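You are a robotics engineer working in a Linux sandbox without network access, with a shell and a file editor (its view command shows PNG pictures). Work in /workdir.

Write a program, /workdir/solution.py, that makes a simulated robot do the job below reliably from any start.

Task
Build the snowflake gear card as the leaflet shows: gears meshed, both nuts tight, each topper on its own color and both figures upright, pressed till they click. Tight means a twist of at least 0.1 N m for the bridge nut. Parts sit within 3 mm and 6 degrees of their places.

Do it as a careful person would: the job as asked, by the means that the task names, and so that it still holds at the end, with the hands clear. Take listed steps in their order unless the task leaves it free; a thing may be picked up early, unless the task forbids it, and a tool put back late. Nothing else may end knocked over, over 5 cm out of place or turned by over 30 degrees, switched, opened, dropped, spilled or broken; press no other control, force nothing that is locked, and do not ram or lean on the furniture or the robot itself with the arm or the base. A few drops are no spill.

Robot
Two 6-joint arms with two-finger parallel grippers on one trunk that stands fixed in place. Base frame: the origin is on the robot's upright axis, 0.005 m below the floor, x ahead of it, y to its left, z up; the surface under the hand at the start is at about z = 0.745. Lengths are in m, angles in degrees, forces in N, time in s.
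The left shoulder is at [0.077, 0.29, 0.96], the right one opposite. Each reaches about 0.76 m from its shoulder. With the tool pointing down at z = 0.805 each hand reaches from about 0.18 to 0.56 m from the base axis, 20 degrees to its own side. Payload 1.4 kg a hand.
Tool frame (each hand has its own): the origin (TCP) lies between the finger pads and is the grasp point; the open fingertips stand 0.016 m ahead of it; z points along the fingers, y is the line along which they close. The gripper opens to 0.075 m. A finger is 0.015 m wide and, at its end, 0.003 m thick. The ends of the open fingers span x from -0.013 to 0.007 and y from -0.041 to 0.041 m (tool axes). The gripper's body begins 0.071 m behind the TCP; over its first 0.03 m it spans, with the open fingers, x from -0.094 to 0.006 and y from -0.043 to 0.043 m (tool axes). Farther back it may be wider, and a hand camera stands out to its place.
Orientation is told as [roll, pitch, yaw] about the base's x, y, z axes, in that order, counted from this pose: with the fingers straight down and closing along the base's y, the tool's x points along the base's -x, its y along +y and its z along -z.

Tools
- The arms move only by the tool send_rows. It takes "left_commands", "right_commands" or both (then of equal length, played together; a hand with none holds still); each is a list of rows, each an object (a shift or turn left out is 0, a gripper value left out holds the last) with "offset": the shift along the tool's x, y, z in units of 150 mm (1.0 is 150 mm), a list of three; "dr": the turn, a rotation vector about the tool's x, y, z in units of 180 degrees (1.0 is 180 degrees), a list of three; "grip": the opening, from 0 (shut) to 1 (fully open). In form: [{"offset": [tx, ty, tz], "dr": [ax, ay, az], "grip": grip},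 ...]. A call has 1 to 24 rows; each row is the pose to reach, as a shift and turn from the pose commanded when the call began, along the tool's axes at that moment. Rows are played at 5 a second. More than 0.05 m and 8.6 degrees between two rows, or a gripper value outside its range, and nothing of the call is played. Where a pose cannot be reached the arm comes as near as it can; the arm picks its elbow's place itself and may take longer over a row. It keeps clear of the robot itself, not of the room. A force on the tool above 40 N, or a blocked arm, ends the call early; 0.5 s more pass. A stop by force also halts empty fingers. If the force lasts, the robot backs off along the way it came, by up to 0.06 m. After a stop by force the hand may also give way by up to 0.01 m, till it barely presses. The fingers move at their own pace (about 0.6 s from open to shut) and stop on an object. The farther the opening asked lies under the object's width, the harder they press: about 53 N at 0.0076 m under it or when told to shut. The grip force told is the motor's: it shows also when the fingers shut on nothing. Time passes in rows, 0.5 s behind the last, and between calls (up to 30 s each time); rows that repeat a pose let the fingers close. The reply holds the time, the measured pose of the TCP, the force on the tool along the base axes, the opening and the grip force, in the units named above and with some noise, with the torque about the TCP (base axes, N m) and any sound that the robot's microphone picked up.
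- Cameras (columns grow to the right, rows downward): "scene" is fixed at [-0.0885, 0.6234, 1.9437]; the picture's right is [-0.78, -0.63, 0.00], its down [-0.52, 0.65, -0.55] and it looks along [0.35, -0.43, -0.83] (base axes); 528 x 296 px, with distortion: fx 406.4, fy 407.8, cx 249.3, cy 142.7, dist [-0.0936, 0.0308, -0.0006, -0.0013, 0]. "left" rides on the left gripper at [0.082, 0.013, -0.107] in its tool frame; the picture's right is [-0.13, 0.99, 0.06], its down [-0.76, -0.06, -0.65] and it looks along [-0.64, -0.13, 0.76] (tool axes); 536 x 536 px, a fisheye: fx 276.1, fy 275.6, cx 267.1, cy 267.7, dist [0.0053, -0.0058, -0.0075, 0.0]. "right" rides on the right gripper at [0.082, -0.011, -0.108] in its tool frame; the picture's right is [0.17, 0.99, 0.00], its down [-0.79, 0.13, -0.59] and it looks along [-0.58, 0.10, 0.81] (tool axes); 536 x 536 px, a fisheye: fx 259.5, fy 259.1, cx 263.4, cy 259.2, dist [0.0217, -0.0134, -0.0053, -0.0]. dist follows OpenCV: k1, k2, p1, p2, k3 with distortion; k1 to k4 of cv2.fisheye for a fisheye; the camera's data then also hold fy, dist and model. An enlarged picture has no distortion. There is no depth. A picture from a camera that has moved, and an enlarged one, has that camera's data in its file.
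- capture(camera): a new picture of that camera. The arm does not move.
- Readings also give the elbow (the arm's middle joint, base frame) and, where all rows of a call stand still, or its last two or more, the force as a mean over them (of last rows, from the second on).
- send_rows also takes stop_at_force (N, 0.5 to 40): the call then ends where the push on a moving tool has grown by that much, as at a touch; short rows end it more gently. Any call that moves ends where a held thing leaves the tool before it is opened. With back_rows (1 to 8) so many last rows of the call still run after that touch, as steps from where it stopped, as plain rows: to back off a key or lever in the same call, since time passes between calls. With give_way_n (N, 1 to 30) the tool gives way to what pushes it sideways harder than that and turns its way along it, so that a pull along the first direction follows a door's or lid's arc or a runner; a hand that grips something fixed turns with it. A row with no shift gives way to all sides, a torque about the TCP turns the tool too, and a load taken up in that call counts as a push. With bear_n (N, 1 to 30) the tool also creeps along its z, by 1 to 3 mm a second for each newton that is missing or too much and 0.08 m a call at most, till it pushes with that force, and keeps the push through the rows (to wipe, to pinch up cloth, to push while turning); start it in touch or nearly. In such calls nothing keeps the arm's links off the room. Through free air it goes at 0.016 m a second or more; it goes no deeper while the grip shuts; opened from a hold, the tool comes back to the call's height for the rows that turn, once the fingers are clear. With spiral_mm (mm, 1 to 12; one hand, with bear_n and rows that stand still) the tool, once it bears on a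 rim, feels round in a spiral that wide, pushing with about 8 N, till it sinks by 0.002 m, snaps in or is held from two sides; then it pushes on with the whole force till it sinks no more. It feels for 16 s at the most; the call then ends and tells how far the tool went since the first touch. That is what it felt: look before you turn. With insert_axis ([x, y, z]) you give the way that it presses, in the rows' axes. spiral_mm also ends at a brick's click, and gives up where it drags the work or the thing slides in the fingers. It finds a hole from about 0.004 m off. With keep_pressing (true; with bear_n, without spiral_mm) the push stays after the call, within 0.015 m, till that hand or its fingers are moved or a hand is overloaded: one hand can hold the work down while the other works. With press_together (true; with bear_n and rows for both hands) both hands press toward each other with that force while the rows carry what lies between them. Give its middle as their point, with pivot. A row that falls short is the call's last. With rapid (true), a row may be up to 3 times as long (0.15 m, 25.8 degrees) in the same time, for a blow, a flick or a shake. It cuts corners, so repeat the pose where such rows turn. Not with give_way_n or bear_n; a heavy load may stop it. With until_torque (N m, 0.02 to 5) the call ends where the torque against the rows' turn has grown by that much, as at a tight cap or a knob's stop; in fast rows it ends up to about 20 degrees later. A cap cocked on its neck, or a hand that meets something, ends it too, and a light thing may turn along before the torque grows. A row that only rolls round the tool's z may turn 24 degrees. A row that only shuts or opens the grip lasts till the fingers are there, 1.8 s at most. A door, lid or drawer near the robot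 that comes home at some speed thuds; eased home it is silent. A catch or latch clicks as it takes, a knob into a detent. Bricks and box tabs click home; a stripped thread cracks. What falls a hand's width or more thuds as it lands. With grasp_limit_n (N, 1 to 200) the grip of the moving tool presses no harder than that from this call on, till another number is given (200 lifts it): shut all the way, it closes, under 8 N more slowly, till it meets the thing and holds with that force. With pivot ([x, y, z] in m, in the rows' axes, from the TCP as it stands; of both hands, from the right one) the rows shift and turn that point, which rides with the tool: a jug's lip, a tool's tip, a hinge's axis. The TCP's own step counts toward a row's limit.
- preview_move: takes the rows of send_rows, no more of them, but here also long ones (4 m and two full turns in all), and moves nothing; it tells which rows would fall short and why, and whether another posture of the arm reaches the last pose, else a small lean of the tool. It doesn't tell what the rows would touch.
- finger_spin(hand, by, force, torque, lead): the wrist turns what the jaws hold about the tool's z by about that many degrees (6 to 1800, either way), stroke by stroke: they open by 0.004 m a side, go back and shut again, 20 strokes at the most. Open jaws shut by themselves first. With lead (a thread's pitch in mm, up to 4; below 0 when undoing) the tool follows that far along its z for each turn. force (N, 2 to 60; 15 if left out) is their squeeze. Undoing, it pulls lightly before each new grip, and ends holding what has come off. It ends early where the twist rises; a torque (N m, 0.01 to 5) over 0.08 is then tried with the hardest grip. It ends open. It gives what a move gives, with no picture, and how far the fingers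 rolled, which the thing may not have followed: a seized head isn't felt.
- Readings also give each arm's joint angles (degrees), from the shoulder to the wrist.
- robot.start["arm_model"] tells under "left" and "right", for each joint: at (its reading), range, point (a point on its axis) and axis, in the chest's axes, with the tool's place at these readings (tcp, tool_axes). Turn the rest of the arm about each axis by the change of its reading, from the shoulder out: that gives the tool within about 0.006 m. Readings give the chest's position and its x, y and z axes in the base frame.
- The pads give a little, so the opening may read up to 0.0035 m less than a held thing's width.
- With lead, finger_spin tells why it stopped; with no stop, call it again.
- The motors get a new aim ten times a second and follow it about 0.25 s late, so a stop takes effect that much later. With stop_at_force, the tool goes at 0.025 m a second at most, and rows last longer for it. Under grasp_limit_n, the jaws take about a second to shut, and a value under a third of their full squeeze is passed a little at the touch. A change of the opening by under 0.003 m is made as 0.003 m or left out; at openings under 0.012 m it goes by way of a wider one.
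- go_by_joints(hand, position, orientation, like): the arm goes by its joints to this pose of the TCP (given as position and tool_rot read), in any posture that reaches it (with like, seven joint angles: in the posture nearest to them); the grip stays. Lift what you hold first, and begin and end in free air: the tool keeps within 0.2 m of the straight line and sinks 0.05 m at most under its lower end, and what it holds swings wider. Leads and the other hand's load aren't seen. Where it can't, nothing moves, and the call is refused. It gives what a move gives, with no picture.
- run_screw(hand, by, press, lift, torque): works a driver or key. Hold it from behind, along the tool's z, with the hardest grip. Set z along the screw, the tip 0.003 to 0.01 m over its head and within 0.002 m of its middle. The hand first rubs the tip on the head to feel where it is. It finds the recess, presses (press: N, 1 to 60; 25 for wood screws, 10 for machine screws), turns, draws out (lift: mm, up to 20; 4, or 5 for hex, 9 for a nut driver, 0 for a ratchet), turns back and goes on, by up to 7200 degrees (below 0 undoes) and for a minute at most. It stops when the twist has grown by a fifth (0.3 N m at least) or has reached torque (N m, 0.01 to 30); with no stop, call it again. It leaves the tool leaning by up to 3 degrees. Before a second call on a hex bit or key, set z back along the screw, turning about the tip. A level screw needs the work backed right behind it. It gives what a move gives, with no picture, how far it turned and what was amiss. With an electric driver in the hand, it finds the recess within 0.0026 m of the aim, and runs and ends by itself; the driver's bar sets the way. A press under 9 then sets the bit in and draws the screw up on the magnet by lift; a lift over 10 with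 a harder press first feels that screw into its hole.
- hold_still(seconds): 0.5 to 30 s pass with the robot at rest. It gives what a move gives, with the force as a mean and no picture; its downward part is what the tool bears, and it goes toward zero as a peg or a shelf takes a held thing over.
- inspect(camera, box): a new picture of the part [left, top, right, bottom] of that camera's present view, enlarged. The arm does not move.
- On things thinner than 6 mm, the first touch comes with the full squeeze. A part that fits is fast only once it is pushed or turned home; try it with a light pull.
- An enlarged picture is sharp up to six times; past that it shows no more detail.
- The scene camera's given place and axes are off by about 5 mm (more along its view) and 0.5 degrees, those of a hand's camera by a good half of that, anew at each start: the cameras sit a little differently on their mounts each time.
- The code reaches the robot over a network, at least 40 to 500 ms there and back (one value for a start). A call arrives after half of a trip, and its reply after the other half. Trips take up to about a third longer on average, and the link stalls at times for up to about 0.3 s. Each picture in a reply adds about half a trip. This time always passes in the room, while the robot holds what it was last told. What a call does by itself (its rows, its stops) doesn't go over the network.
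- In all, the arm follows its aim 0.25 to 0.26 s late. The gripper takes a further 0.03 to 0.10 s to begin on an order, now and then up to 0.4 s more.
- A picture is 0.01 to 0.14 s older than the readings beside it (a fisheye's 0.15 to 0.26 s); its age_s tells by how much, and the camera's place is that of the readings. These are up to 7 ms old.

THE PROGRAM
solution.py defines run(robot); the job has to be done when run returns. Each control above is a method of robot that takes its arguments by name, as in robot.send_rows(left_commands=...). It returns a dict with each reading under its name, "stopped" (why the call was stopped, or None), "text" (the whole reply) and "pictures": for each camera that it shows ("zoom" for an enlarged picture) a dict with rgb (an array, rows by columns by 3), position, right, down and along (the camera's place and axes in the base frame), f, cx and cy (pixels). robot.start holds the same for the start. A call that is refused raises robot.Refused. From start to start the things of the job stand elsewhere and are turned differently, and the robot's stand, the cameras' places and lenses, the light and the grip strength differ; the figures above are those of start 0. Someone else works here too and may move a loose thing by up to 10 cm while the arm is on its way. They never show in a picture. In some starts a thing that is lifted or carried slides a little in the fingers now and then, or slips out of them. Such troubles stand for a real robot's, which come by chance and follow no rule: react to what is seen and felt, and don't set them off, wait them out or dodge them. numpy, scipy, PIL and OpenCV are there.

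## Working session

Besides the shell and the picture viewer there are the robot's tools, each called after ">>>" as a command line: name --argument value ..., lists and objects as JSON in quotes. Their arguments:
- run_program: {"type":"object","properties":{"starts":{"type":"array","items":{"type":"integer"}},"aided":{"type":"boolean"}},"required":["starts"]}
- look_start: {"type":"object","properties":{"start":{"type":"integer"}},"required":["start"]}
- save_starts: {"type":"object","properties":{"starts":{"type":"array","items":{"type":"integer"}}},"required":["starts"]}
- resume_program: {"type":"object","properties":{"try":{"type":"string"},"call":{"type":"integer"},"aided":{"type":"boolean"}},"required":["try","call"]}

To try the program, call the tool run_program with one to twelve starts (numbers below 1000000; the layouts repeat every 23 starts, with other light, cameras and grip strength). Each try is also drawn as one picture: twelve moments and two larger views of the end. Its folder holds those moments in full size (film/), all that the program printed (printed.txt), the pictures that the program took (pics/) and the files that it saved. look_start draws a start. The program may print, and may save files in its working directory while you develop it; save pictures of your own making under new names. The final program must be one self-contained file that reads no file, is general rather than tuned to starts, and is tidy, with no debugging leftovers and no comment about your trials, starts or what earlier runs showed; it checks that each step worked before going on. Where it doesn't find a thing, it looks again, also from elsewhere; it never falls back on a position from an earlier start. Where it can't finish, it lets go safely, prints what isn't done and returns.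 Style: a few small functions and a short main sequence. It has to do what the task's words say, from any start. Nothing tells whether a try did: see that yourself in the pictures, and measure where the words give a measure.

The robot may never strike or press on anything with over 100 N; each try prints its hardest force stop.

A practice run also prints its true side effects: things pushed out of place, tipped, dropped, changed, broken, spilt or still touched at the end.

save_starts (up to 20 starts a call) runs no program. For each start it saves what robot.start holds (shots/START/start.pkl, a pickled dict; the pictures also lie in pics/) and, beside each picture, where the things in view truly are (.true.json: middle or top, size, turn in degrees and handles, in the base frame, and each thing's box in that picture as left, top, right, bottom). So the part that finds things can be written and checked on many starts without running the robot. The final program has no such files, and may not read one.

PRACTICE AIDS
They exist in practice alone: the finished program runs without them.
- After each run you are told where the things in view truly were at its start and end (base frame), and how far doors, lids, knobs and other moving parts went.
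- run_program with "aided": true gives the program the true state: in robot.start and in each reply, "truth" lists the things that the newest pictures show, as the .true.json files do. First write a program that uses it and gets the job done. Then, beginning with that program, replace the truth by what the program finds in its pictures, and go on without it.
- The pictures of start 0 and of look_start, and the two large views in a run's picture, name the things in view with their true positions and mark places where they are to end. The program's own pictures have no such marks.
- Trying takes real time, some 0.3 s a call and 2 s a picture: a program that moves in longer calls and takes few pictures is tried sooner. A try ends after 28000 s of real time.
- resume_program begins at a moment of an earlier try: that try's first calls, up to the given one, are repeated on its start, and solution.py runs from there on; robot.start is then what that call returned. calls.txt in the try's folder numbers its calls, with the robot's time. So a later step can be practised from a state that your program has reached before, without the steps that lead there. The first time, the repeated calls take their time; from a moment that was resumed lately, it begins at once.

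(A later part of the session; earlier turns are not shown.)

```bash
cd /workdir && cat src/a_core.py src/b_vision.py
```

```text
"""Builds the snowflake gear card.

Robot poses are in millimetres and radians. The kit is described in its own units (the card is
220 units long); how many millimetres a unit has is measured at the start.
"""
import functools
import itertools

import cv2
import numpy as np
from numpy.linalg import inv, norm
from scipy import fft, ndimage, optimize
from scipy.spatial.transform import Rotation

DEG = np.pi / 180
X, Y, Z = np.eye(3)


class Trouble(Exception):
    """A step did not work out."""


# ---------------------------------------------------------------- geometry

def frame(shift=(0, 0, 0), turn=(0, 0, 0)):
    pose = np.eye(4)
    pose[:3, :3] = cv2.Rodrigues(np.array(turn, float))[0]
    pose[:3, 3] = shift
    return pose


def apply(pose, points):
    return np.asarray(points, float) @ pose[:3, :3].T + pose[:3, 3]


def apply_each(poses, points):
    return points @ np.swapaxes(poses[..., :3, :3], -1, -2) + poses[..., None, :3, 3]


def rotvec(pose):
    return Rotation.from_matrix(pose[:3, :3]).as_rotvec()


def yaw(pose):
    return np.arctan2(pose[1, 0] - pose[0, 1], pose[0, 0] + pose[1, 1])


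def tilt(pose):
    return np.arccos(min(1, pose[2, 2]))


def wrap(angle, period=2 * np.pi):
    return (angle + period / 2) % period - period / 2


def between(a, b, share):
    """The pose that share of the straight way from a to b."""
    step = inv(a) @ b
    return a @ frame(step[:3, 3] * share, rotvec(step) * share)


def raised(pose, height):
    return frame(Z * height) @ pose


def hand_pose(point, heading, lean):
    """Jaws level, the camera looking along heading, the fingers leaning that way by lean."""
    return frame(point, Z * heading) @ frame(turn=Y * (np.pi - lean))


# ---------------------------------------------------------------- arms

LINKS = [((0, 0, 0), Z), ((20, 0, 0), Y), ((0, 0, 264), Y), ((245, 0, 60), Y), ((0, 0, -73.9), X), ((0, 0, 0), Z)]
TOOL = frame((-44.5, 0, -166.4), Y * np.pi)
JOINT_RANGE = np.array([[-140, -85, -55, -175, -85, -116], [140, 110, 83, -3, 85, 116]]) * DEG
STIFFNESS = np.array([80, 80, 80, 10, 10, 10]) * 1e3      # N mm per radian
FRICTION = np.array([.25, .8, .45, .36, .35, .32]) * DEG  # how far a joint trails its command
SAG = np.array([0, .1, .05, .04, 0, 0]) * DEG


class Arm:
    """One arm. `q` are the joints as read, `aim` as commanded; `pose` is where the hand truly is."""

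    def __init__(self, robot, name):
        self.robot, self.name = robot, name
        self.side = 1 if name == "left" else -1
        self.shoulder = np.array([60, 300 * self.side, 960.])
        self.errors = np.zeros((3, 6))                    # per joint: offset, flex, backlash
        self.slack, self.drift, self.fade = np.zeros(6), np.zeros(3), 50
        self.q = self.aim = self.joints(self.read_pose(robot.start))
        self.read(robot.start)
        self.mount = self.told_mount = inv(self.read_pose(robot.start)) @ camera_pose(robot.start["pictures"][name])

    def chain(self, q, jacobian=True):
        """The hand's pose, and the Jacobian, at joints q."""
        pose, points, axes = frame(self.shoulder), [], []
        for (shift, axis), angle in zip(LINKS, q):
            pose = pose @ frame(shift, axis * angle)
            points.append(pose[:3, 3])
            axes.append(pose[:3, :3] @ axis)
        pose = pose @ TOOL
        return (pose, np.c_[np.cross(axes, pose[:3, 3] - points), axes].T) if jacobian else pose

    def joints(self, poses):
        """The joints that give a pose, or each of many; NaN beyond the arm's length."""
        wrist = np.moveaxis(poses @ inv(TOOL), (-2, -1), (0, 1))
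        x, y, z = (wrist[n, 3] - self.shoulder[n] for n in range(3))
        swing = np.arctan2(y, x)
        outward = wrist[0] * np.cos(swing) + wrist[1] * np.sin(swing)
        across = wrist[1] * np.cos(swing) - wrist[0] * np.sin(swing)
        pitch = np.arctan2(outward[2], wrist[2, 2])
        out, up = np.hypot(x, y) - 20 + 73.9 * np.sin(pitch), z + 73.9 * np.cos(pitch)
        fore = np.hypot(245, 60)
        cosine = (out ** 2 + up ** 2 - 264 ** 2 - fore ** 2) / (2 * 264 * fore)
        bend = np.arccos(np.where(abs(cosine) < 1, cosine, np.nan))
        lift = np.arctan2(out, up) - np.arctan2(fore * np.sin(bend), 264 + fore * cosine)
        elbow = bend - np.arctan2(245, 60)
        return np.stack([swing, lift, elbow, pitch - lift - elbow, -np.arcsin(np.clip(across[2], -1, 1)),
                         np.arctan2(across[0], across[1])], -1)

    def error_terms(self, q, slack):
        """What each joint's offset, flex under the hand's weight and backlash are multiplied by."""
        pose, jacobian = self.chain(q)
        lever = -jacobian.T @ np.r_[Z, np.cross(pose[:3, :3] @ (-40, 0, -120), Z)] / 500
        return np.array([np.ones(6), lever, slack])

    def drift_at(self, q):
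        """The hand lies a fixed way from where its joints put it, but less so as the elbow straightens."""
        outward = abs(self.drift[0] * np.cos(q[..., :1]) + self.drift[1] * np.sin(q[..., :1])) + 1e-6
        return self.drift * np.minimum(1, self.fade * np.sin((q[..., 2:3] + 1.33) / 2) / outward)

    def true_pose(self, q, terms=None):
        terms = self.error_terms(q, self.slack) if terms is None else terms
        return frame(self.drift_at(q)) @ self.chain(q + (self.errors * terms).sum(0), False)

    @property
    def pose(self):
        return self.true_pose(self.q)

    def readings(self, poses, error):
        drift, moved = self.drift, poses.copy()
        for _ in range(8):
            moved[..., :3, 3] = poses[..., :3, 3] - drift
            q = self.joints(moved) - error
            drift, before = self.drift_at(q), drift
            if not (abs(drift - before) > .02).any():
                break
        return q

    def solve(self, pose):
        """The joint readings at which the hand is truly at a pose."""
        q = self.readings(pose, np.array([1, .5, 0]) @ self.errors)
        return self.readings(pose, (self.errors * self.error_terms(q, self.slack)).sum(0)) if np.isfinite(q).all() else q

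    def margin(self, poses):
        """How far the joints stay from their limits at each pose; negative where it is out of reach."""
        q = self.readings(poses, np.array([1, .5, 0]) @ self.errors)
        return np.nan_to_num(np.minimum(q - JOINT_RANGE[0], JOINT_RANGE[1] - q).min(-1), nan=-1)

    def read_pose(self, reply):
        turn = Rotation.from_euler("xyz", reply[self.name + "_tool_rot"], degrees=True).as_rotvec()
        return frame(np.multiply(reply[self.name + "_position"], 1000), turn) @ frame(turn=Y * np.pi)

    def note(self, pose):
        q = self.joints(pose)
        self.q, self.slack = q, np.clip(self.slack + (q - self.q) / (.2 * DEG), -1, 1)

    def read(self, reply):
        self.note(self.read_pose(reply))
        self.reply, self.width = reply, reply[self.name + "_gripper_width"] * 1000
        return reply

    def resync(self, aim):
        """Commands an absolute pose, so that the commanded pose is known again."""
        pose = self.chain(aim, False)
        angles = Rotation.from_matrix((pose @ frame(turn=Y * np.pi))[:3, :3]).as_euler("xyz", degrees=True)
        self.read(self.robot.go_by_joints(hand=self.name, position=(pose[:3, 3] / 1000).tolist(),
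                                          orientation=angles.tolist()))
        self.aim = aim

    def play(self, aims, opening=None, **options):
        """Commands the joint aims, five a second."""
        if not np.isfinite(aims).all():
            raise Trouble("out of reach")
        aims = [step for a, b in zip([self.aim] + aims, aims)
                for step in np.linspace(a, b, int(np.max(norm((self.chain(a)[1] @ (b - a)).reshape(2, 3), axis=1) / (40, .14))) + 2)[1:]]
        for first in range(0, len(aims), 24):
            batch, origin = aims[first:first + 24], inv(self.chain(self.aim, False))
            steps = [origin @ self.chain(aim, False) for aim in batch]
            grip = {} if opening is None else {"grip": float(np.clip(opening / 75, 0, 1))}
            rows = [{"offset": (s[:3, 3] / 150).round(9).tolist(), "dr": (rotvec(s) / np.pi).round(9).tolist(), **grip}
                    for s in steps]
            reply = self.read(self.robot.send_rows(**{self.name + "_commands": rows}, **options))
            self.aim = batch[-1]
            if reply["stopped"] or "out of reach" in reply["text"]:
                self.resync(self.q)
                raise Trouble(reply["stopped"] or "out of reach")

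    def follow(self, path, push=(0, 0, 0), rest=1, **options):
        """Runs through joint readings, leading each joint by its friction and pushing with a force (N)."""
        aims, last, lead = [], self.q, np.zeros(6)
        for n, q in enumerate(path):
            lead = np.clip(lead + (q - last) / (.03 * DEG), -1, 1)
            load = self.chain(q)[1][:3].T @ push / STIFFNESS * (n + 1) / len(path)
            aims.append(q + lead * FRICTION - SAG + load)
            last = q
        self.play(aims + aims[-1:] * rest, **options)

    def swing(self, pose, dodge=lambda pose: pose, **options):
        """Goes to a pose, all joints together; dodge shifts each pose on the way out of harm."""
        q = self.solve(pose)
        if not np.isfinite(q).all():
            raise Trouble("out of reach")
        way = [self.true_pose(self.q + (q - self.q) * s) for s in np.linspace(0, 1, 30)]
        way = np.array([self.q] + [self.solve(dodge(step)) for step in way] + [q])
        way = way[np.isfinite(way).all(1)]
        speeds = np.array([self.chain(a)[1] @ (b - a) for a, b in zip(way, way[1:])])
        rows = np.r_[0, np.cumsum(np.maximum(norm(speeds[:, :3], axis=1) / 20, norm(speeds[:, 3:], axis=1) / (4 * DEG)))]
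        times = eased(int(rows[-1]) + 2) * rows[-1]
        self.follow(np.transpose([np.interp(times, rows, joint) for joint in way.T]), **options)

    def glide(self, pose, pace=8, **options):
        """Goes to a pose along a straight line, by about pace mm a row."""
        here = self.pose
        step = inv(here) @ pose
        count = int(max(norm(step[:3, 3]) / pace, norm(rotvec(step)) / (4 * DEG))) + 2
        shift = self.q - self.solve(here)
        self.follow([self.solve(between(here, pose, s)) + shift for s in eased(count)], **options)

    def lower(self, pose, height, bias=(0, 0, 0), pace=2, **options):
        """Comes straight down to a pose from that height, aiming off by bias. Returns by how much it missed."""
        heights = height * np.r_[1, 1, 1 - eased(int(height / pace) + 2)]
        self.follow([self.solve(frame(Z * step + bias) @ pose) for step in heights], **options)
        LOG("   lower %.0f" % height, (self.pose - pose)[:3, 3], "bias", np.array(bias), self.reply[self.name + "_wrist_force"])
        return (self.pose - pose)[:3, 3]

    def shot(self, picture):
        self.note(camera_pose(picture) @ inv(self.told_mount))
        return Shot(picture, self)

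    def look(self):
        return self.shot(self.robot.capture(camera=self.name)["pictures"][self.name])

    def zoom(self, point, radius):
        """An enlarged picture of what lies within radius of a point."""
        lens = Shot(self.robot.start["pictures"][self.name], self)
        centre = apply(inv(lens.pose), point)
        pixels = lens.project(centre + radius * np.array([X, -X, Y, -Y]))
        half = np.clip(np.ptp(pixels, axis=0).max() / 2, 45, 200)
        middle = np.clip(pixels.mean(0), half, np.array(lens.rgb.shape[1::-1]) - half - 1)
        box = np.r_[middle - half, middle + half].astype(int).tolist()
        return self.shot(self.robot.inspect(camera=self.name, box=box)["pictures"]["zoom"])


def eased(count):
    return (1 - np.cos(np.arange(1, count + 1) * np.pi / count)) / 2


# ---------------------------------------------------------------- pictures

FINGER = np.array([(7, -.5, 15), (-3, -.5, 15), (7, 3, 15), (-3, 3, 15), (7, 23, -53), (7, 0, -70),
                   (-60, 0, -60), (-60, 12, -60)])


def camera_pose(picture):
    axes = np.array([picture["right"], picture["down"], picture["along"]]).T
    return frame(np.multiply(picture["position"], 1000), Rotation.from_matrix(axes).as_rotvec())


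class Shot:
    """A picture from a hand camera, with the arm's state when it was taken."""

    def __init__(self, picture, arm):
        self.arm, self.q, self.width = arm, arm.q, arm.width
        self.terms = arm.error_terms(arm.q, arm.slack)
        self.rgb = picture["rgb"]
        self.focal = np.array([picture["f"], picture.get("fy", picture["f"])])
        self.centre = np.array([picture["cx"], picture["cy"]])
        self.bend = np.r_[picture["dist"][::-1], 1] if picture.get("model") == "fisheye" else None
        self.clear = None

    @property
    def pose(self):
        return self.arm.true_pose(self.q, self.terms) @ self.arm.mount

    def project(self, points):
        """Pixels of points given in the camera's frame."""
        if self.bend is None:
            return points[..., :2] / np.maximum(points[..., 2:], 1) * self.focal + self.centre
        off_axis = norm(points[..., :2], axis=-1, keepdims=True) + 1e-9
        angle = np.minimum(np.arctan2(off_axis, points[..., 2:]), 1.4)
        return points[..., :2] / off_axis * angle * np.polyval(self.bend, angle ** 2) * self.focal + self.centre

    def shows(self, pixels):
        """Which pixels lie in the picture and not on the hand itself."""
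        if self.clear is None:
            self.clear = self.unhidden()
        column, row = np.moveaxis(np.clip(pixels, 0, np.array(self.clear.shape[::-1]) - 1).round().astype(int), -1, 0)
        return self.clear[row, column] > 0

    def unhidden(self):
        clear = np.zeros(self.rgb.shape[:2], np.uint8)
        clear[1:-1, 1:-1] = 1
        if self.bend is not None:
            rows, columns = np.indices(clear.shape)
            clear[np.hypot(columns - self.centre[0], rows - self.centre[1]) > 1.06 * self.focal[0]] = 0
        solids = [(FINGER + Y * self.width / 2) * (1, side, 1) for side in (1, -1)]
        for solid in solids + [list(itertools.product((7, -94), (55, -55), (-66, -160)))]:
            pixels = self.project(apply(inv(self.arm.mount), solid))
            cv2.fillConvexPoly(clear, cv2.convexHull(pixels.astype(np.int32)), 0)
        return cv2.erode(clear, np.ones((7, 7), np.uint8))

    def colours(self, pixels):
        return cv2.remap(self.rgb, pixels.astype(np.float32), None, cv2.INTER_CUBIC,
                         borderMode=cv2.BORDER_REPLICATE).astype(np.float32)

    def flattened(self, plane, xs, ys):
        """The picture laid onto a plane (a pose in the camera's frame), and where that is seen."""
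        pixels = self.project(apply(plane, np.stack(np.meshgrid(xs, ys, 0), -1)[:, :, 0]))
        return self.colours(pixels), self.shows(pixels)


# ---------------------------------------------------------------- edge models
# An edge sample is a row of: point, direction along the edge, and the way the colour changes across
# it from its left to its right as the camera sees it (zero where any change will do).

ANY, DARKER, LIGHTER = (0, 0, 0), (-.5, -1, -.25), (.5, 1, .25)


def polyline(corners, z=0, change=ANY, step=1.0, closed=True):
    corners = np.c_[corners.real, corners.imag] if np.iscomplexobj(corners) else np.array(corners, float)
    if corners.shape[1] == 2:
        corners = np.c_[corners, np.full(len(corners), z)]
    samples = []
    for a, b in list(zip(corners, np.roll(corners, -1, 0)))[:None if closed else -1]:
        count = max(1, round(norm(b - a) / step))
        samples += [np.r_[a + (b - a) * (n + .5) / count, (b - a) / norm(b - a), change] for n in range(count)]
    return np.array(samples)


def rectangle(x, y, *style):
    return polyline([(-x, -y), (x, -y), (x, y), (-x, y)], *style)


def circle(radius, z, change=ANY, centre=(0, 0), step=1.0):
    angles = np.linspace(0, 2 * np.pi, int(2 * np.pi * radius / step), endpoint=False)
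    c, s, zero = np.cos(angles), np.sin(angles), 0 * angles
    return np.c_[centre[0] + radius * c, centre[1] + radius * s, zero + z, -s, c, zero, np.tile(change, (len(c), 1))]


def flanks(post, eye):
    """The two upright outlines of a cylinder (x, y, radius, foot, top) seen from eye."""
    x, y, radius, foot, top = post
    toward = np.arctan2(eye[1] - y, eye[0] - x)
    spread = np.arccos(min(1, radius / np.hypot(eye[0] - x, eye[1] - y)))
    return np.array([(x + radius * np.cos(a), y + radius * np.sin(a), z, 0, 0, 1, *ANY)
                     for a in (toward - spread, toward + spread) for z in np.arange(foot + .5, top, .8)]).reshape(-1, 9)


def behind(points, posts, eye):
    """Which points the cylinders hide from eye."""
    hidden = np.zeros(len(points), bool)
    ray = eye - points
    for x, y, radius, foot, top in posts:
        low, high = ((level - points[:, 2]) / np.maximum(ray[:, 2], 1e-6) for level in (foot, top))
        offset = points[:, :2] - (x, y)
        nearest = np.clip(-(offset * ray[:, :2]).sum(1) / (ray[:, :2] ** 2).sum(1), np.maximum(low, 0), high)
        hidden |= (high > 1e-4) & (norm(offset + nearest[:, None] * ray[:, :2], axis=1) < radius - .05)
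    return hidden


class Shape:
    """Edge samples, cylinders whose outlines count as edges too, and cylinders that only hide."""

    def __init__(self, edges, posts=(), covers=()):
        self.edges, self.posts, self.covers = np.vstack(edges), list(posts), list(covers)

    def seen_from(self, eye):
        samples = np.vstack([self.edges] + [flanks(post, eye) for post in self.posts])
        return samples[~behind(samples[:, :3], self.posts + self.covers, eye)]


def find_edges(shot, pose, samples, reach):
    """Searches across each sample, up to reach pixels.

    Returns the edge's pixel, its normal, its strength, and how much it brightens along the normal (-1 to 1).
    """
    pixels = shot.project(apply(pose, samples[:, :3]))
    along = shot.project(apply(pose, samples[:, :3] + .01 * samples[:, 3:6])) - pixels
    normals = along[:, ::-1] * (-1, 1) / (norm(along, axis=1, keepdims=True) + 1e-12)
    steps = np.arange(-reach - 3, reach + 3.1, .5)
    profile = shot.colours(pixels[:, None] + steps[:, None] * normals[:, None])
    slope = ndimage.gaussian_filter1d(profile, 1.8, axis=1, order=1)
    change, rows = samples[:, None, 6:], np.arange(len(samples))
    response = np.where(change.any(2), (slope * change).sum(2), norm(slope, axis=2))
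    peaks = np.maximum(response, 0) * (response == ndimage.maximum_filter1d(response, 3, axis=1))
    best = np.argmax((np.sqrt(peaks) * np.exp(-(steps / reach) ** 2 / 2))[:, 5:-5], 1) + 5
    a, b, c = (response[rows, best + n] for n in (-1, 0, 1))
    found = steps[best] + np.clip((a - c) / (a - 2 * b + c - 1e-9), -1, 1) / 4
    before, after = (profile[rows, best + n].mean(1) + 10 for n in (-5, 5))
    edge = pixels + found[:, None] * normals
    a, b, c, d = (shot.colours((edge + i * normals + j * normals[:, ::-1] * (1, -1))[None])[0] for i in (-1, 1) for j in (-1, 1))
    aligned = norm(a - b + c - d, axis=1) < (.45 + .05 * reach) * norm(a + b - c - d, axis=1)
    return edge, normals, peaks[rows, best] * aligned, (after - before) / (after + before)


def fit(shot, shape, pose, unit, reaches, spread=(50, 50, 50, 1, 1, 1), own_hand=False):
    """Moves a shape's pose (in the camera's frame) onto the picture's edges.

    spread tells how far the pose given may be off along and about its own axes. Bright areas bleed into
    dark ones; by how much is fitted too. Returns the pose and the share of the edges in view that were met.
    """
    first, size, bleed = pose, np.diag([unit, unit, unit, 1]), 0
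    prior, sharp = 1 / np.square([*spread, .5]), .5 if shot.bend is not None else 1.
    for reach in reaches:
        samples = shape.seen_from(inv(pose)[:3, 3] / unit)
        samples = samples[shot.shows(shot.project(apply(pose @ size, samples[:, :3]))) | own_hand]
        if len(samples) < 20:
            return first, 0
        edge, normals, strength, rise = find_edges(shot, pose @ size, samples, reach)
        points = samples[:, :3] * unit

        def misses(shift=0):
            return ((shot.project(apply(pose, points + shift)) - edge) * normals).sum(1) - (bleed + .3) * rise

        pull = np.stack([misses(.01 * axis) - misses() for axis in (X, Y, Z)], 1) / .01
        jacobian = np.c_[pull, np.cross(points, pull), -rise]
        for width in (reach, reach / 2, max(reach / 4, sharp)):
            miss, moved = misses(), inv(first) @ pose
            weight = np.clip(strength / 4, 0, 1) / (1 + (miss / width) ** 2) ** 2 / (sharp + reach / 4) ** 2
            step = np.linalg.solve(jacobian.T * weight @ jacobian + np.diag(prior),
                                   -jacobian.T @ (weight * miss) - prior * np.r_[moved[:3, 3], rotvec(moved), bleed])
            pose, bleed = pose @ frame(step[:3], step[3:6]), bleed + step[6]
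    return pose, np.mean((np.abs(misses()) < sharp) & (strength > 1))


def edge_field(shot, plane, unit, half):
    """The picture's edges on a plane, one cell a unit, as complex numbers of twice their angle."""
    spots = (np.arange(-2 * half, 2 * half) - .5) / 2 * unit
    flat, seen = shot.flattened(inv(shot.pose) @ plane, spots, spots)
    flat = cv2.GaussianBlur(np.log(flat + 25), None, .8)
    slope = cv2.Sobel(flat, -1, 1, 0) + 1j * cv2.Sobel(flat, -1, 0, 1)
    energy = (abs(slope) ** 2).sum(2)
    field = -(slope ** 2).sum(2) / (energy + .02 + 6 * np.median(np.r_[energy[seen], 0])) * seen
    return field.reshape(2 * half, 2, 2 * half, 2).mean((1, 3)).astype(np.complex64)


def matches(field, edges, span):
    """How well edges on a plane match an edge field at each cell, and at which angle within the span."""
    spectrum, scores = fft.fft2(field), []
    angles = span * np.linspace(-.5, .5, int(span * norm(edges[:, :2], axis=1).mean() / 1.3) + 1, endpoint=False)
    for angle in angles:
        spots, along = ((edges[:, n] + 1j * edges[:, n + 1]) * np.exp(1j * angle) for n in (0, 3))
        pattern = np.zeros_like(field)
        np.add.at(pattern, (spots.imag.round().astype(int), spots.real.round().astype(int)), along ** 2 / len(edges))
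        scores.append(fft.ifft2(spectrum * fft.fft2(pattern).conj()).real)
    return np.max(scores, 0), angles[np.argmax(scores, 0)]
```

```bash
cd /workdir && cat src/c_kit.py
```

```text
# ---------------------------------------------------------------- the kit, in its own units

COLOURS = ["red", "green", "yellow", "blue", "pink", "teal"]
TINTS = [.95 + .08j, -.45 - .38j, .2 - .8j, -.25 + .36j, .32 + .08j, -.6 - .03j]
TEETH = [11, 17, 12, 18, 13, 15]
PINS = [(-68.24, 26.42), (-42.59, 14), (-15.84, 26.42), (12.03, 14), (40.95, 26.42), (66.64, 14)]
STUDS = [(-98.5, 20.2), (98.5, 20.2)]
PEGS = [(-66, -31.05), (66, -31.05)]
MUG_OUTLINE = [(12.3, 11.3), (10.6, 12.5), (7.7, 13.6), (3, 14.5), (.1, 14.6), (-5.4, 14.2), (-8, 13.6), (-10.6, 12.4),
               (-12.8, 10.8), (-13.4, 9.7), (-13.8, 8.2), (-13.6, 2.8), (-11.8, -6), (-11.4, -10.7), (-10.9, -11.7),
               (-9.4, -13), (-7.1, -13.8), (-2, -14.6), (4, -14.4), (6.8, -14), (9.2, -13), (11, -11.5), (12, -9.8),
               (14.6, -8.4), (17.1, -6.2), (18.4, -3.9), (18.8, -2), (18.8, .4), (18, 2.6), (16.9, 4), (14.6, 5.4),
               (14, 6.2), (13.6, 9.4)]
MAN_OUTLINE = [(6.9, 16.9), (6.1, 16.8), (3.4, 15.5), (.4, 15.5), (-1.7, 16.8), (-3.1, 16.6), (-4, 14.4), (-6.2, 12.3),
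               (-7.2, 10.3), (-7.6, 8.1), (-7.2, 4.4), (-8.1, 3.3), (-10.3, 2.5), (-11.5, 1), (-11.7, -1.1), (-11, -2.7),
               (-9.8, -3.7), (-7.5, -4.3), (-6.6, -6), (-8.5, -10.9), (-8, -14.3), (-6.7, -16.3), (-4.5, -17),
               (-2.1, -16.4), (-.6, -15.1), (.9, -15.1), (2.3, -16.4), (4.7, -17), (6.7, -16.2), (8.2, -14.3),
               (8.6, -10.9), (6.6, -6.1), (7.6, -4.3), (9.5, -3.9), (11, -2.7), (11.7, -.9), (11.5, .9), (10.2, 2.6),
               (7.8, 3.5), (7, 4.6), (7.6, 7.5), (7.4, 9.2), (7.8, 10.5), (7.8, 16.1)]


class Kind(Shape):
    """A kind of part, described upright.

    mark: the middle of the edges that it is known by; period: the turn after which it looks the same;
    bars: the least match and share of edges that a find needs; solids: its body, as in `gap`;
    holds: where the fingertips take it (x, y, z, heading, width).
    """

    def __init__(self, name, edges, posts=(), *, mark, period, bars, solids, holds):
        super().__init__(edges, posts)
        self.name, self.mark, self.period, self.bars = name, np.array(mark), period, np.array(bars)
        self.solids, self.holds = solids, np.array(holds)
        around = self.edges - np.r_[mark, np.zeros(6)]
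        self.pattern = around[(abs(around[:, 2]) < .5) & (norm(around[:, :2], axis=1) < 30)]


def all_round(z, width):
    return [(0, 0, z, heading, width) for heading in range(0, 360, 15)]


def snow_line(u):
    return -10.5 + 3.15 * np.cos(u * 3 * np.pi / 220)


def card_kind():
    rim, u = rectangle(110, 52.57, 0, DARKER, 1.5), np.linspace(108, -108, 140)
    rim[rim[:, 1] > -10.5, 6:] = (.7, 0, -.7)
    posts = [(*at, radius, 0, top) for spots, radius, top in ((PINS, 1.93, 9.6), (STUDS, 2.3, 22.2), (PEGS, 2.65, 4)) for at in spots]
    return Kind("card", [rim, polyline(np.c_[u, snow_line(u)], 0, (-.7, -.7, 0), 2, False)], mark=(0, 0, 0), period=2 * np.pi,
                bars=(), solids=[(0, 0, 0, -9, -2, 110, 52.57)] + posts, holds=())


def gear_kind(colour, teeth):
    flank = teeth + np.array([-2.45 + 1.53j, .15 + 1.29j, 2 + .56j])
    rim = np.outer(np.exp(2j * np.pi * np.arange(teeth) / teeth), np.r_[flank.conj(), flank[::-1]]).ravel()
    return Kind(colour + " gear", [polyline(rim, 4.75, step=.9), circle(2.72, 15.2, step=.4), circle(2.03, 19.1, step=.4)],
                [(0, 0, 4.65, 4.75, 14.2), (0, 0, 2.72, 15.2, 18.4)], mark=(0, 0, 4.75), period=2 * np.pi / teeth,
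                bars=(.22, .62), solids=[(0, 0, teeth + 2, 0, 4.75), (0, 0, 4.65, 0, 19.1)], holds=all_round(5.8, 9.3))


def topper_kind():
    forks = [4.66 + np.array([1.3, 2.7]) * np.exp(.82j * side) for side in (1, -1)]
    strokes = [np.multiply(stroke, np.exp(1j * n * np.pi / 3))[::way]
               for stroke in [(1, 3.6), (6, 8.2)] + forks for n in range(6) for way in (1, -1)]
    flake = [polyline(ends - .41j * np.sign(np.diff(ends)), 8.9, DARKER, .9, False) for ends in strokes]
    return Kind("topper", flake + [circle(10.3, 8.73, step=.7), circle(10.45, 4.05, step=.7)], [(0, 0, 10.45, 4.05, 8.72)],
                mark=(0, 0, 8.9), period=np.pi / 3, bars=(.28, .53), solids=[(0, 0, 10.45, 0, 8.9)], holds=all_round(1.8, 20.9))


def strip_kind():
    star = -84.05 + np.tile((6.18j, 2.68j), 5) * np.exp(1j * np.arange(10) * np.pi / 5)
    holes = [circle(5.5, 3.1, ANY, (u, v - 20.2)) for u, v in PINS] + [circle(2.88, 3.1, ANY, (u, 0), .6) for u, _ in STUDS]
    return Kind("strip", [rectangle(108.6, 16.26, 3.1, DARKER, 2), polyline(star, 3.1, LIGHTER, .4)] + holes,
                mark=(-84, 0, 3.1), period=2 * np.pi, bars=(.42, .8), solids=[(0, 0, 0, 0, 3.1, 108.6, 16.26)],
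                holds=[(u, 0, 0, heading, 32.5) for u in range(-40, 41, 10) for heading in (0, 180)])


def figure_kind(name, outline, solids, holds):
    return Kind(name, [polyline(outline, 8.1, DARKER, .6)], mark=(0, 0, 8.1), period=2 * np.pi, bars=(.5, .72), solids=solids,
                holds=[(x, y, 1.8, heading + turn, width) for x, y, heading, width in holds for turn in (0, 180)])


GEARS = [gear_kind(*gear) for gear in zip(COLOURS, TEETH)]
CARD, TOPPER, STRIP = card_kind(), topper_kind(), strip_kind()
SPACER = Kind("spacer", [circle(6.2, 9.3, step=.4), circle(2.65, 9.3, LIGHTER, step=.25), circle(6.2, 0, step=.8)],
              [(0, 0, 6.2, 0, 9.29)], mark=(0, 0, 9.3), period=0, bars=(.45, .76), solids=[(0, 0, 6.2, 0, 9.3)],
              holds=all_round(1.8, 12.4))
NUT = Kind("nut", [circle(8.8, 9.3, step=.4), circle(2.6, 9.3, LIGHTER, step=.2), circle(9.2, 2.3, step=.8)],
           [(0, 0, 9.2, 2.3, 8.8)], mark=(0, 0, 9.3), period=0, bars=(.5, .62), solids=[(0, 0, 9.3, 0, 9.3)],
           holds=all_round(1.8, 18.6))
MAN = figure_kind("gingerbread man", MAN_OUTLINE, [(0, 0, 3, 0, 8.1, 5.6, 14), (0, -.5, 3.5, 0, 8.1, 8.2, 0)],
                  [(0, -.5, 90, 23.4)])
MUG = figure_kind("mug", MUG_OUTLINE, [(0, 0, 6, 0, 8.1, 7.8, 8.6), (12, -1, 7, 0, 8.1)],
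                  [(0, 0, 0, 29.2), (3, 0, 100, 31)])
KINDS = [STRIP, *GEARS, MAN, MUG, TOPPER, NUT, SPACER]


# ---------------------------------------------------------------- finding things

def card_guess(shot, unit):
    """Where the card's blue sky over white snow best matches the picture (camera's frame)."""
    xs, ys, height = np.arange(250, 800, 3), np.arange(-350, 350, 3), 755
    flat, seen = shot.flattened(inv(shot.pose) @ frame(Z * height), xs, ys)
    red, green, blue = np.moveaxis(np.log(flat + 4), 2, 0)
    sky = np.clip((blue - red - .05) / .1, 0, 1) * seen
    snow = np.clip((green - 4.5) / .4, 0, 1) * (red - green < .12) * (1 - sky) * seen
    x, y = np.meshgrid(*[np.arange(-60, 61) * 3 / unit] * 2)
    matches = []
    for angle in np.arange(-120, -59, 3) * DEG:
        u, v = x * np.cos(angle) + y * np.sin(angle), y * np.cos(angle) - x * np.sin(angle)
        inside, near = (abs(u) < 110) & (abs(v) < 52.57), (abs(u) < 125) & (abs(v) < 65)
        score = sum(cv2.filter2D(image, -1, np.float32(2 * (inside & area) - near), borderType=cv2.BORDER_CONSTANT)
                    for image, area in ((sky, v > snow_line(u)), (snow, v < snow_line(u))))
        _, best, _, (column, row) = cv2.minMaxLoc(score)
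        matches.append((best, xs[column], ys[row], angle))
    _, x, y, angle = max(matches)
    return inv(shot.pose) @ frame((x, y, height), Z * angle)


def settle(shot, kind, pose, unit):
    """Fits a part that lies about there, level or leaning on something. Returns its pose and the share of edges met."""
    leans = [(0, 0, 0)] + [(size * np.cos(way), size * np.sin(way), 0) for size in (.25, .55) for way in np.arange(8) * np.pi / 4]
    camera, fits, spread = shot.pose, [], (9, 9, 2 + norm(kind.mark[:2]) / 4, .05, .05, .3)
    pixels = round(shot.focal[0] * unit / norm(camera[:3, 3] - pose[:3, 3]))
    for lean in leans:
        guess = inv(camera) @ pose @ frame(kind.mark * unit, lean) @ frame(-kind.mark * unit)
        seen, share = fit(shot, kind, guess, unit, (4 + 2 * pixels, 3 + pixels, 3 + pixels // 2, 3, 2, 2), spread)
        fits.append((camera @ seen, share * (tilt(inv(guess) @ seen) < .4)))
        if not .3 < fits[0][1] < .9:
            break
    return max(fits, key=lambda found: found[1] - tilt(found[0]) / 4)


class Part:
    """A part as last seen. merit tells how sure the find is; tint is its colour as red + i blue, over green."""

    def __init__(self, kind, pose):
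        self.kind, self.pose, self.merit, self.tint = kind, pose, 0, 0

    def off_colour(self, colour):
        ratio = np.log((self.tint + 1e-6) / TINTS[COLOURS.index(colour)])
        return np.hypot(ratio.real / 2, ratio.imag)

    def gap(self, points, unit):
        local = apply(inv(self.pose), points) / unit
        return np.min([gap(local, solid) for solid in self.kind.solids], 0) * unit


def tint_of(shot, kind, pose, unit):
    radius = kind.solids[0][2] - (1.2 if kind is TOPPER else 5.5) if kind in GEARS + [TOPPER] else 4
    spots = np.vstack([kind.mark, circle(radius, kind.mark[2])[:, :3]])
    colours = np.log(shot.colours(shot.project(apply(inv(shot.pose) @ pose, spots * unit))[None])[0] + 10)
    red, green, blue = np.median(colours, 0) - (colours[0] if kind is TOPPER else 0)
    return red - green + 1j * (blue - green)


def in_view(shot, kind, pose, unit):
    return shot.shows(shot.project(apply(inv(shot.pose) @ pose, (kind.pattern[:, :3] + kind.mark) * unit))).mean()


def leads(shot, kinds, centre, radius, unit):
    """Places around centre that look like one of the kinds, best first: (match over the kind's bar, kind, pose)."""
    half, found = 4 * round(radius / unit / 4), []
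    field = edge_field(shot, frame(centre), unit, half)
    for kind in kinds:
        score, angle = matches(field, kind.pattern, kind.period)
        for row, column in np.argwhere((score == ndimage.maximum_filter(score, 9)) & (score > .7 * kind.bars[0])):
            pose = frame(centre + unit * np.array([column - half, row - half, 0]), Z * angle[row, column])
            found.append((score[row, column] / kind.bars[0], kind, pose @ frame(-kind.mark * unit)))
    return sorted(found, key=lambda lead: -lead[0])


def same_place(a, b, unit):
    return norm(apply(a.pose, a.kind.mark * unit)[:2] - apply(b.pose, b.kind.mark * unit)[:2]) < 10 * unit


def recognise(shot, hints, unit, patience=2):
    """The parts that bear out these leads; gives a kind up after so many false ones."""
    parts, failed = [], []
    for match, kind, pose in hints:
        part = Part(kind, pose)
        taken = any(same_place(part, other, unit) for other in parts)
        if taken or failed.count(kind) == patience or in_view(shot, kind, pose, unit) < .8:
            continue
        part.pose, share = settle(shot, kind, pose, unit)
        part.merit, part.tint = share - kind.bars[1], tint_of(shot, kind, part.pose, unit)
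        if part.merit > max(0, 1 - match) / 4 and (kind not in GEARS or part.off_colour(kind.name.split()[0]) < .8):
            parts.append(part)
        else:
            failed.append(kind)
    return parts


MAP = np.arange(-160, 160) * 2.5


def edge_map(shots, plane):
    fields = np.array([edge_field(shot, plane, MAP[1] - MAP[0], len(MAP) // 2) for shot in shots])
    return fields.sum(0) / np.maximum(1, (fields != 0).sum(0))


def find_board(field):
    """The board under the card and its two rests, as solids in the map's frame."""
    def side(profile, about):
        return MAP[np.argmax(ndimage.gaussian_filter1d(profile, 1) * np.exp(-((MAP - about) / 30) ** 4))]

    left, right = (side(-field.real[abs(MAP + 40) < 170].mean(0), about) for about in (-355, 355))
    front, back = (side(field.real.mean(1), about) for about in (-206, 127))
    middle, half = np.array([left + right, front + back]) / 2, np.array([right - left, back - front]) / 2
    return [(*middle, 0, -20, 0, *half)] + [(*(middle + half * (x, -.69)), 1, -20, 9, 4.3, 35) for x in (-.3, .3)]


def find_leaflet(field):
    """The line on which the leaflet stands: its pose in the map's frame, and half its length."""
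    found, rows, middle = [], abs(MAP - 175) < 35, len(MAP) // 2
    for angle in np.arange(-18, 18, .5):
        line = ndimage.rotate((field * np.exp(-2j * angle * DEG)).real, angle, reshape=False, order=1)[rows] - .35
        left, right = np.cumsum(line[:, middle::-1], 1)[:, :126], np.cumsum(line[:, middle:], 1)[:, :126]
        found += zip(left.max(1) + right.max(1) - MAP[rows] / 2, MAP[middle - left.argmax(1)],
                     MAP[middle + right.argmax(1)], MAP[rows], itertools.repeat(angle * DEG))
    _, left, right, away, angle = max(found)
    return frame(turn=Z * angle) @ frame(((left + right) / 2, away, 0)), (right - left) / 2
```

```bash
cd /workdir && cat src/d_calib.py src/e_bench.py
```

```text
# ---------------------------------------------------------------- calibration

FINGER_OUTLINE = [[(6.5, 21.2, -46.7), (6.5, 9.5, -18.7)], [(6.5, 6.6, -8.7), (6.5, 3, 11.3)],
                  [(6.5, 2.2, 13.9), (6.5, 1, 13.9)], [(4.5, .1, 14.3), (-.5, .1, 14.3)],
                  [(-4.5, -.7, 11.3), (-29.5, -.65, -22.7)]]
MID_POSTURE = np.array([0, 18, 18, -36, 0, 0]) * DEG
USUAL_ERRORS = np.array([[0, -1, -.5, 0, 0, 0], [0, .9, 1.1, 1.2, 1.8, 0], [-.17, 0, 0, 0, -.07, -.05]]) * DEG
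ERROR_SPREAD = np.array([[1, .7, .7, 3, 2, 2], [.1, .4, .5, .6, .6, .1], [.03, .03, .03, .05, .03, .03]]) * DEG


def find_fingers(arm, shots):
    """Corrects the camera's place on the hand by the open fingers, which stand still in all pictures."""
    blend = Shot(arm.robot.start["pictures"][arm.name], arm)
    blend.rgb = np.mean([shot.rgb for shot in shots], 0).astype(np.uint8)
    fingers = Shape([polyline((np.add(line, Y * arm.width / 2) * (1, side, 1))[::side], change=LIGHTER,
                              step=norm(np.subtract(*line)) / 14, closed=False)
                     for line in FINGER_OUTLINE for side in (1, -1)])
    fits = [fit(blend, fingers, frame(shift) @ inv(arm.told_mount), 1, (14, 10, 6, 4, 2, 2), (6, 6, 6, 1e-4, 1e-4, 1e-4), True)
            for shift in itertools.product((-4, 4), (-4, 0, 4), [0])]
    arm.mount = inv(max(fits, key=lambda found: found[1])[0])


def set_errors(arm, mount, x):
    """Gives the arm the errors x, each counted in its usual spread."""
    arm.errors, arm.drift = USUAL_ERRORS + ERROR_SPREAD * x[:18].reshape(3, 6), np.zeros(3)
    arm.drift = (arm.chain(MID_POSTURE, False) - arm.true_pose(MID_POSTURE))[:3, 3] + 5 * x[18:21]
    arm.mount, arm.fade = frame(turn=x[21:24] * .3 * DEG) @ mount, 48 * np.exp(x[24] / 4)


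def solve_errors(arms, views, unit):
    """Fits the arms' errors, the card's pose and its size to views (shot, card's pose in the camera's frame)."""
    mounts, first = [arm.mount for arm in arms], views[0][0].pose @ views[0][1]

    def card(x):
        return frame(first[:3, 3] + 5 * x[:3], Z * (yaw(first) + x[3] * DEG))

    @functools.lru_cache(4)
    def arm_misses(n, x):
        set_errors(arms[n], mounts[n], (x := np.array(x))[5:])
        gaps = inv(card(x)) @ [shot.pose @ frame(seen[:3, 3] * x[4] / 100) @ seen for shot, seen in views if shot.arm is arms[n]]
        return np.c_[gaps[:, :3, 3] / .6, Rotation.from_matrix(gaps[:, :3, :3]).as_rotvec() / (.15 * DEG)]

    def misses(x):
        return np.vstack([arm_misses(n, (*x[:5], *own)) for n, own in enumerate(x[5:].reshape(2, -1))])

    x = np.zeros(55)
    for loss, scale in (("soft_l1", 20), ("cauchy", 3)):
        x = optimize.least_squares(lambda x: np.r_[misses(x).ravel(), x[5:]], x, loss=loss, f_scale=scale,
                                   max_nfev=15, ftol=.003, x_scale=10).x
    arm_misses.cache_clear()
    return card(x), unit * (1 + x[4] / 100), norm(misses(x)[:, :3], axis=1) * .6


# ---------------------------------------------------------------- the work place

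def hand_points(arm, opening):
    """Points on the fingers, the gripper's body and the camera, in the tool's frame."""
    points = []
    for z in (15, 11, 6, 0, -8, -18, -30, -45, -60):
        back, thick = np.interp(z, (-60, 15), (-60, -3)), np.interp(z, (-70, -47, -19, 11), (25, 21, 9.5, 3))
        points += [(x, side * (opening / 2 + y), z) for x in np.linspace(back, 7, 4) for y in (0, thick) for side in (1, -1)]
    points += [*itertools.product((6, -44, -94), (-48, 0, 48), (-71, -130)), *itertools.product((-10, -80), (-35, 35), (-180, -240))]
    ball = np.array([way for way in itertools.product((-1, 0, 1), repeat=3) if any(way)])
    return np.vstack([points, apply(arm.mount, -12 * Z) + 25 * ball / norm(ball, axis=1, keepdims=True)])


def gap(points, solid):
    """How far points lie outside an upright cylinder (x, y, radius, foot, top), stretched by a half length and width."""
    x, y, radius, foot, top, *stretch = solid
    flat = abs(points[..., :2] - (x, y)) - (stretch or 0)
    side = norm(np.maximum(flat, 0), axis=-1) + np.minimum(flat.max(-1), 0) - radius
    return np.maximum(side, np.maximum(foot - points[..., 2], points[..., 2] - top))


def body_gap(arm, poses):
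    """How far a hand stays from the robot's mounting plate and shoulders."""
    balls = apply_each(poses, np.array([(-11, 18, -53), (-11, -18, -53), (-73, 38, -72), (-73, -38, -72), apply(arm.mount, -20 * Z)]))
    solids = [(0, 0, 0, 800, 862, 150, 520), (60, 300, 62, 800, 1000), (60, -300, 62, 800, 1000)]
    return np.min([gap(balls, solid) - (62, 62, 42, 42, 28) for solid in solids], (0, -1))


class Bench:
    """The arms, the card and the parts, as far as they are known."""

    def __init__(self, robot):
        self.robot, self.arms, self.working = robot, [Arm(robot, "left"), Arm(robot, "right")], None
        self.card, self.unit = None, 1.3
        self.board, self.leaflet = None, None
        self.loose, self.built = [], {}       # built: each fitted part's pose on the card

    def from_leaflet(self, points):
        """How far points lie beside the leaflet, and how far in front of it."""
        foot, half = self.leaflet or (self.card @ frame(Y * 150), 285)
        local = apply(inv(foot @ frame(Y * -8, X * -15 * DEG)), points)
        return abs(local[..., 0]) - half, -local[..., 1]

    def free_air(self, arm, poses, opening=75):
        """Which poses the arm reaches while it keeps off the leaflet and the robot's body."""
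        leaflet = np.maximum(*self.from_leaflet(apply_each(poses, hand_points(arm, opening)))).min(-1)
        return (arm.margin(poses) > 2 * DEG) & (leaflet > 5) & (body_gap(arm, poses) > 5)

    def clearance(self, points, but=None):
        """How far each set of points stays from all things but one. It may brush the board."""
        plane, solids = self.board
        low = points[..., 2] < plane[2, 3] + 65
        near, gaps = points[low], np.full(low.shape, 20.)
        found = [gap(apply(inv(plane), near) + 3.5 * Z, solid) for solid in solids] + [near[:, 2] - plane[2, 3] + 9.5]
        for part in [Part(CARD, self.card), *self.loose, *self.built]:
            if part is not but:
                close = abs(near[:, :2] - part.pose[:2, 3]).max(1) < (170 if part.kind in (CARD, STRIP) else 45)
                found[0][close] = np.minimum(found[0][close], part.gap(near[close], self.unit))
        gaps[low] = np.min(found, 0)
        return gaps.min(-1)

    def park(self, arm):
        self.swing(arm, hand_pose((300, 420 * arm.side, 960), 25 * DEG * arm.side, 0))

    def swing(self, arm, pose, load=np.zeros((0, 3)), **options):
        """Moves the hand, and the points of its load, over all things and round the leaflet."""
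        body = np.vstack([hand_points(arm, max(arm.width, options.get("opening", 0))), load])

        def dodge(step):
            step = raised(step, max(0, self.card[2, 3] + self.headroom() - apply(step, body)[:, 2].min()))
            beside, in_front = self.from_leaflet(apply(step, body))
            back, forth = np.max((10 - in_front)[beside < 25], initial=0), max(0, 15 - body_gap(arm, step))
            return frame(X * forth - self.card[:3, 1] * back) @ step

        arm.swing(pose, dodge if self.card is not None else np.array, **options)

    def headroom(self):
        return 12 + self.unit * (33 if any(part.kind is TOPPER for part in self.built) else 23)

    def travel(self, arm, pose, **options):
        if self.working not in (None, arm):
            self.park(self.working)
        self.working = arm
        self.swing(arm, pose, **options)

    def nearest_arm(self, point):
        return min(self.arms, key=lambda arm: norm(arm.shoulder - point))

    def overlook(self, arm, point, distance, turn=0, lean=0, ahead=8 * DEG):
        """Points the camera at a point, from as near the given lean and turn (from the arm's direction) as it can."""
        toward = np.arctan2(*(point - arm.shoulder)[1::-1])
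        sight = frame(-arm.mount[:3, 3] * (1, 0, 1) - distance * np.array([-np.sin(ahead), 0, np.cos(ahead)]))
        changes = sorted(itertools.product(range(-90, 91, 10), range(-50, 60, 5)), key=lambda c: np.hypot(c[0] / 2, c[1]))
        poses = np.array([hand_pose(point, toward + turn + a * DEG, lean + b * DEG) for a, b in changes]) @ sight
        fit_for_use = self.free_air(arm, poses) & (apply_each(poses, hand_points(arm, 75))[..., 2].min(-1) > self.card[2, 3] + 50)
        if not fit_for_use.any():
            raise Trouble("no place to look from")
        self.travel(arm, poses[fit_for_use][0], opening=75)

    def find_card(self, arm):
        """Takes the card's pose anew from where the arm stands."""
        shot = arm.look()
        for reaches in ((6, 4, 2, 2), (24, 16, 12, 8, 4, 2, 2)):
            seen, share = fit(shot, CARD, inv(shot.pose) @ self.card, self.unit, reaches, (9, 9, 3, .02, .02, .1))
            LOG("  card %.2f" % share, (inv(self.card) @ shot.pose @ seen)[:3, 3], "tilt %.1f" % (tilt(shot.pose @ seen) / DEG))
            if share > .5:
                self.card = shot.pose @ seen
                for part, place in self.built.items():
                    part.pose = self.card @ place
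                return
        raise Trouble("the card is not to be seen")

    def spot(self, shot, point, radius, kinds=KINDS, patience=2):
        """The loose parts that a picture shows around a point."""
        hints = [(match, kind, pose) for match, kind, pose in leads(shot, kinds, point, radius, self.unit)
                 if max(self.from_leaflet(pose[:3, 3])) > 0
                 and not any(part.kind is kind and same_place(part, Part(kind, pose), self.unit) for part in self.built)]
        return recognise(shot, hints, self.unit, patience)

    def learn(self, parts):
        """Notes parts; of several in one place the first counts."""
        known = []
        for part in parts + self.loose:
            if not any(same_place(part, other, self.unit) for other in known):
                known.append(part)
        self.loose = known


def survey(bench, turn=0):
    """Looks the table over, piece by piece."""
    views = []
    for arm in bench.arms:
        for n, u in enumerate((70, 210, 350)):
            for v in (-190, -55, 80, 210)[::(-1) ** n]:
                point = apply(bench.card, (-u * arm.side, v, 2))
                bench.overlook(arm, point, 300, turn)
                views.append((arm.zoom(point, 105), point))
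    if bench.board is None:
        plane = raised(bench.card, -4.65 * bench.unit)
        field = edge_map([shot for shot, _ in views], plane)
        foot, half = find_leaflet(field)
        bench.board, bench.leaflet = (plane, find_board(field)), (plane @ foot, half)
    bench.loose = []
    bench.learn(sorted((part for view in views for part in bench.spot(*view, 135)), key=lambda part: -part.merit))


def calibrate(bench):
    """Finds the card, and from many views of it its size and how each arm truly moves."""
    for arm in bench.arms:
        arm.resync(arm.solve(hand_pose((300, 420 * arm.side, 960), 25 * DEG * arm.side, 0)))
    views = []
    for arm in bench.arms:
        shots = []
        for n, (u, distance, turn, lean, ahead) in enumerate(CARD_VIEWS):
            if bench.card is None:
                bench.travel(arm, hand_pose((400 + 10 * n, (60 - 10 * n) * arm.side, 930), -25 * DEG * arm.side, 20 * DEG))
            else:
                point = apply(bench.card, X * u * arm.side)
                bench.overlook(arm, point, distance, turn * DEG * arm.side, lean * DEG, ahead * DEG)
            shots.append(shot := arm.look())
            guesses = [card_guess(shot, bench.unit)] + ([] if bench.card is None else [inv(shot.pose) @ bench.card])
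            seen, share = max((fit(shot, CARD, guess, bench.unit, (24, 16, 12, 8, 4, 2, 2))
                               for guess in guesses), key=lambda found: found[1])
            if share > .6 and tilt(shot.pose @ seen) < 12 * DEG:
                views.append((shot, seen))
                bench.card = frame((shot.pose @ seen)[:3, 3], Z * yaw(shot.pose @ seen))
        find_fingers(arm, shots)
    if len(views) < len(CARD_VIEWS):
        raise Trouble("the card is not to be seen")
    bench.card, bench.unit, misses = solve_errors(bench.arms, views, bench.unit)
    return misses


CARD_VIEWS = [(0, 300, 0, 20, 10), (0, 280, 0, 0, 5), (-60, 260, 50, 0, 10), (-60, 240, -50, 0, 10), (-90, 220, 0, 0, 20),
              (-60, 200, 30, 25, 22), (-20, 200, 0, 30, 20), (20, 210, -20, 35, 18), (-40, 210, -50, 30, 15),
              (-60, 240, -80, 15, 10), (-80, 240, 80, 10, 10), (30, 240, 20, 20, 15)]
```

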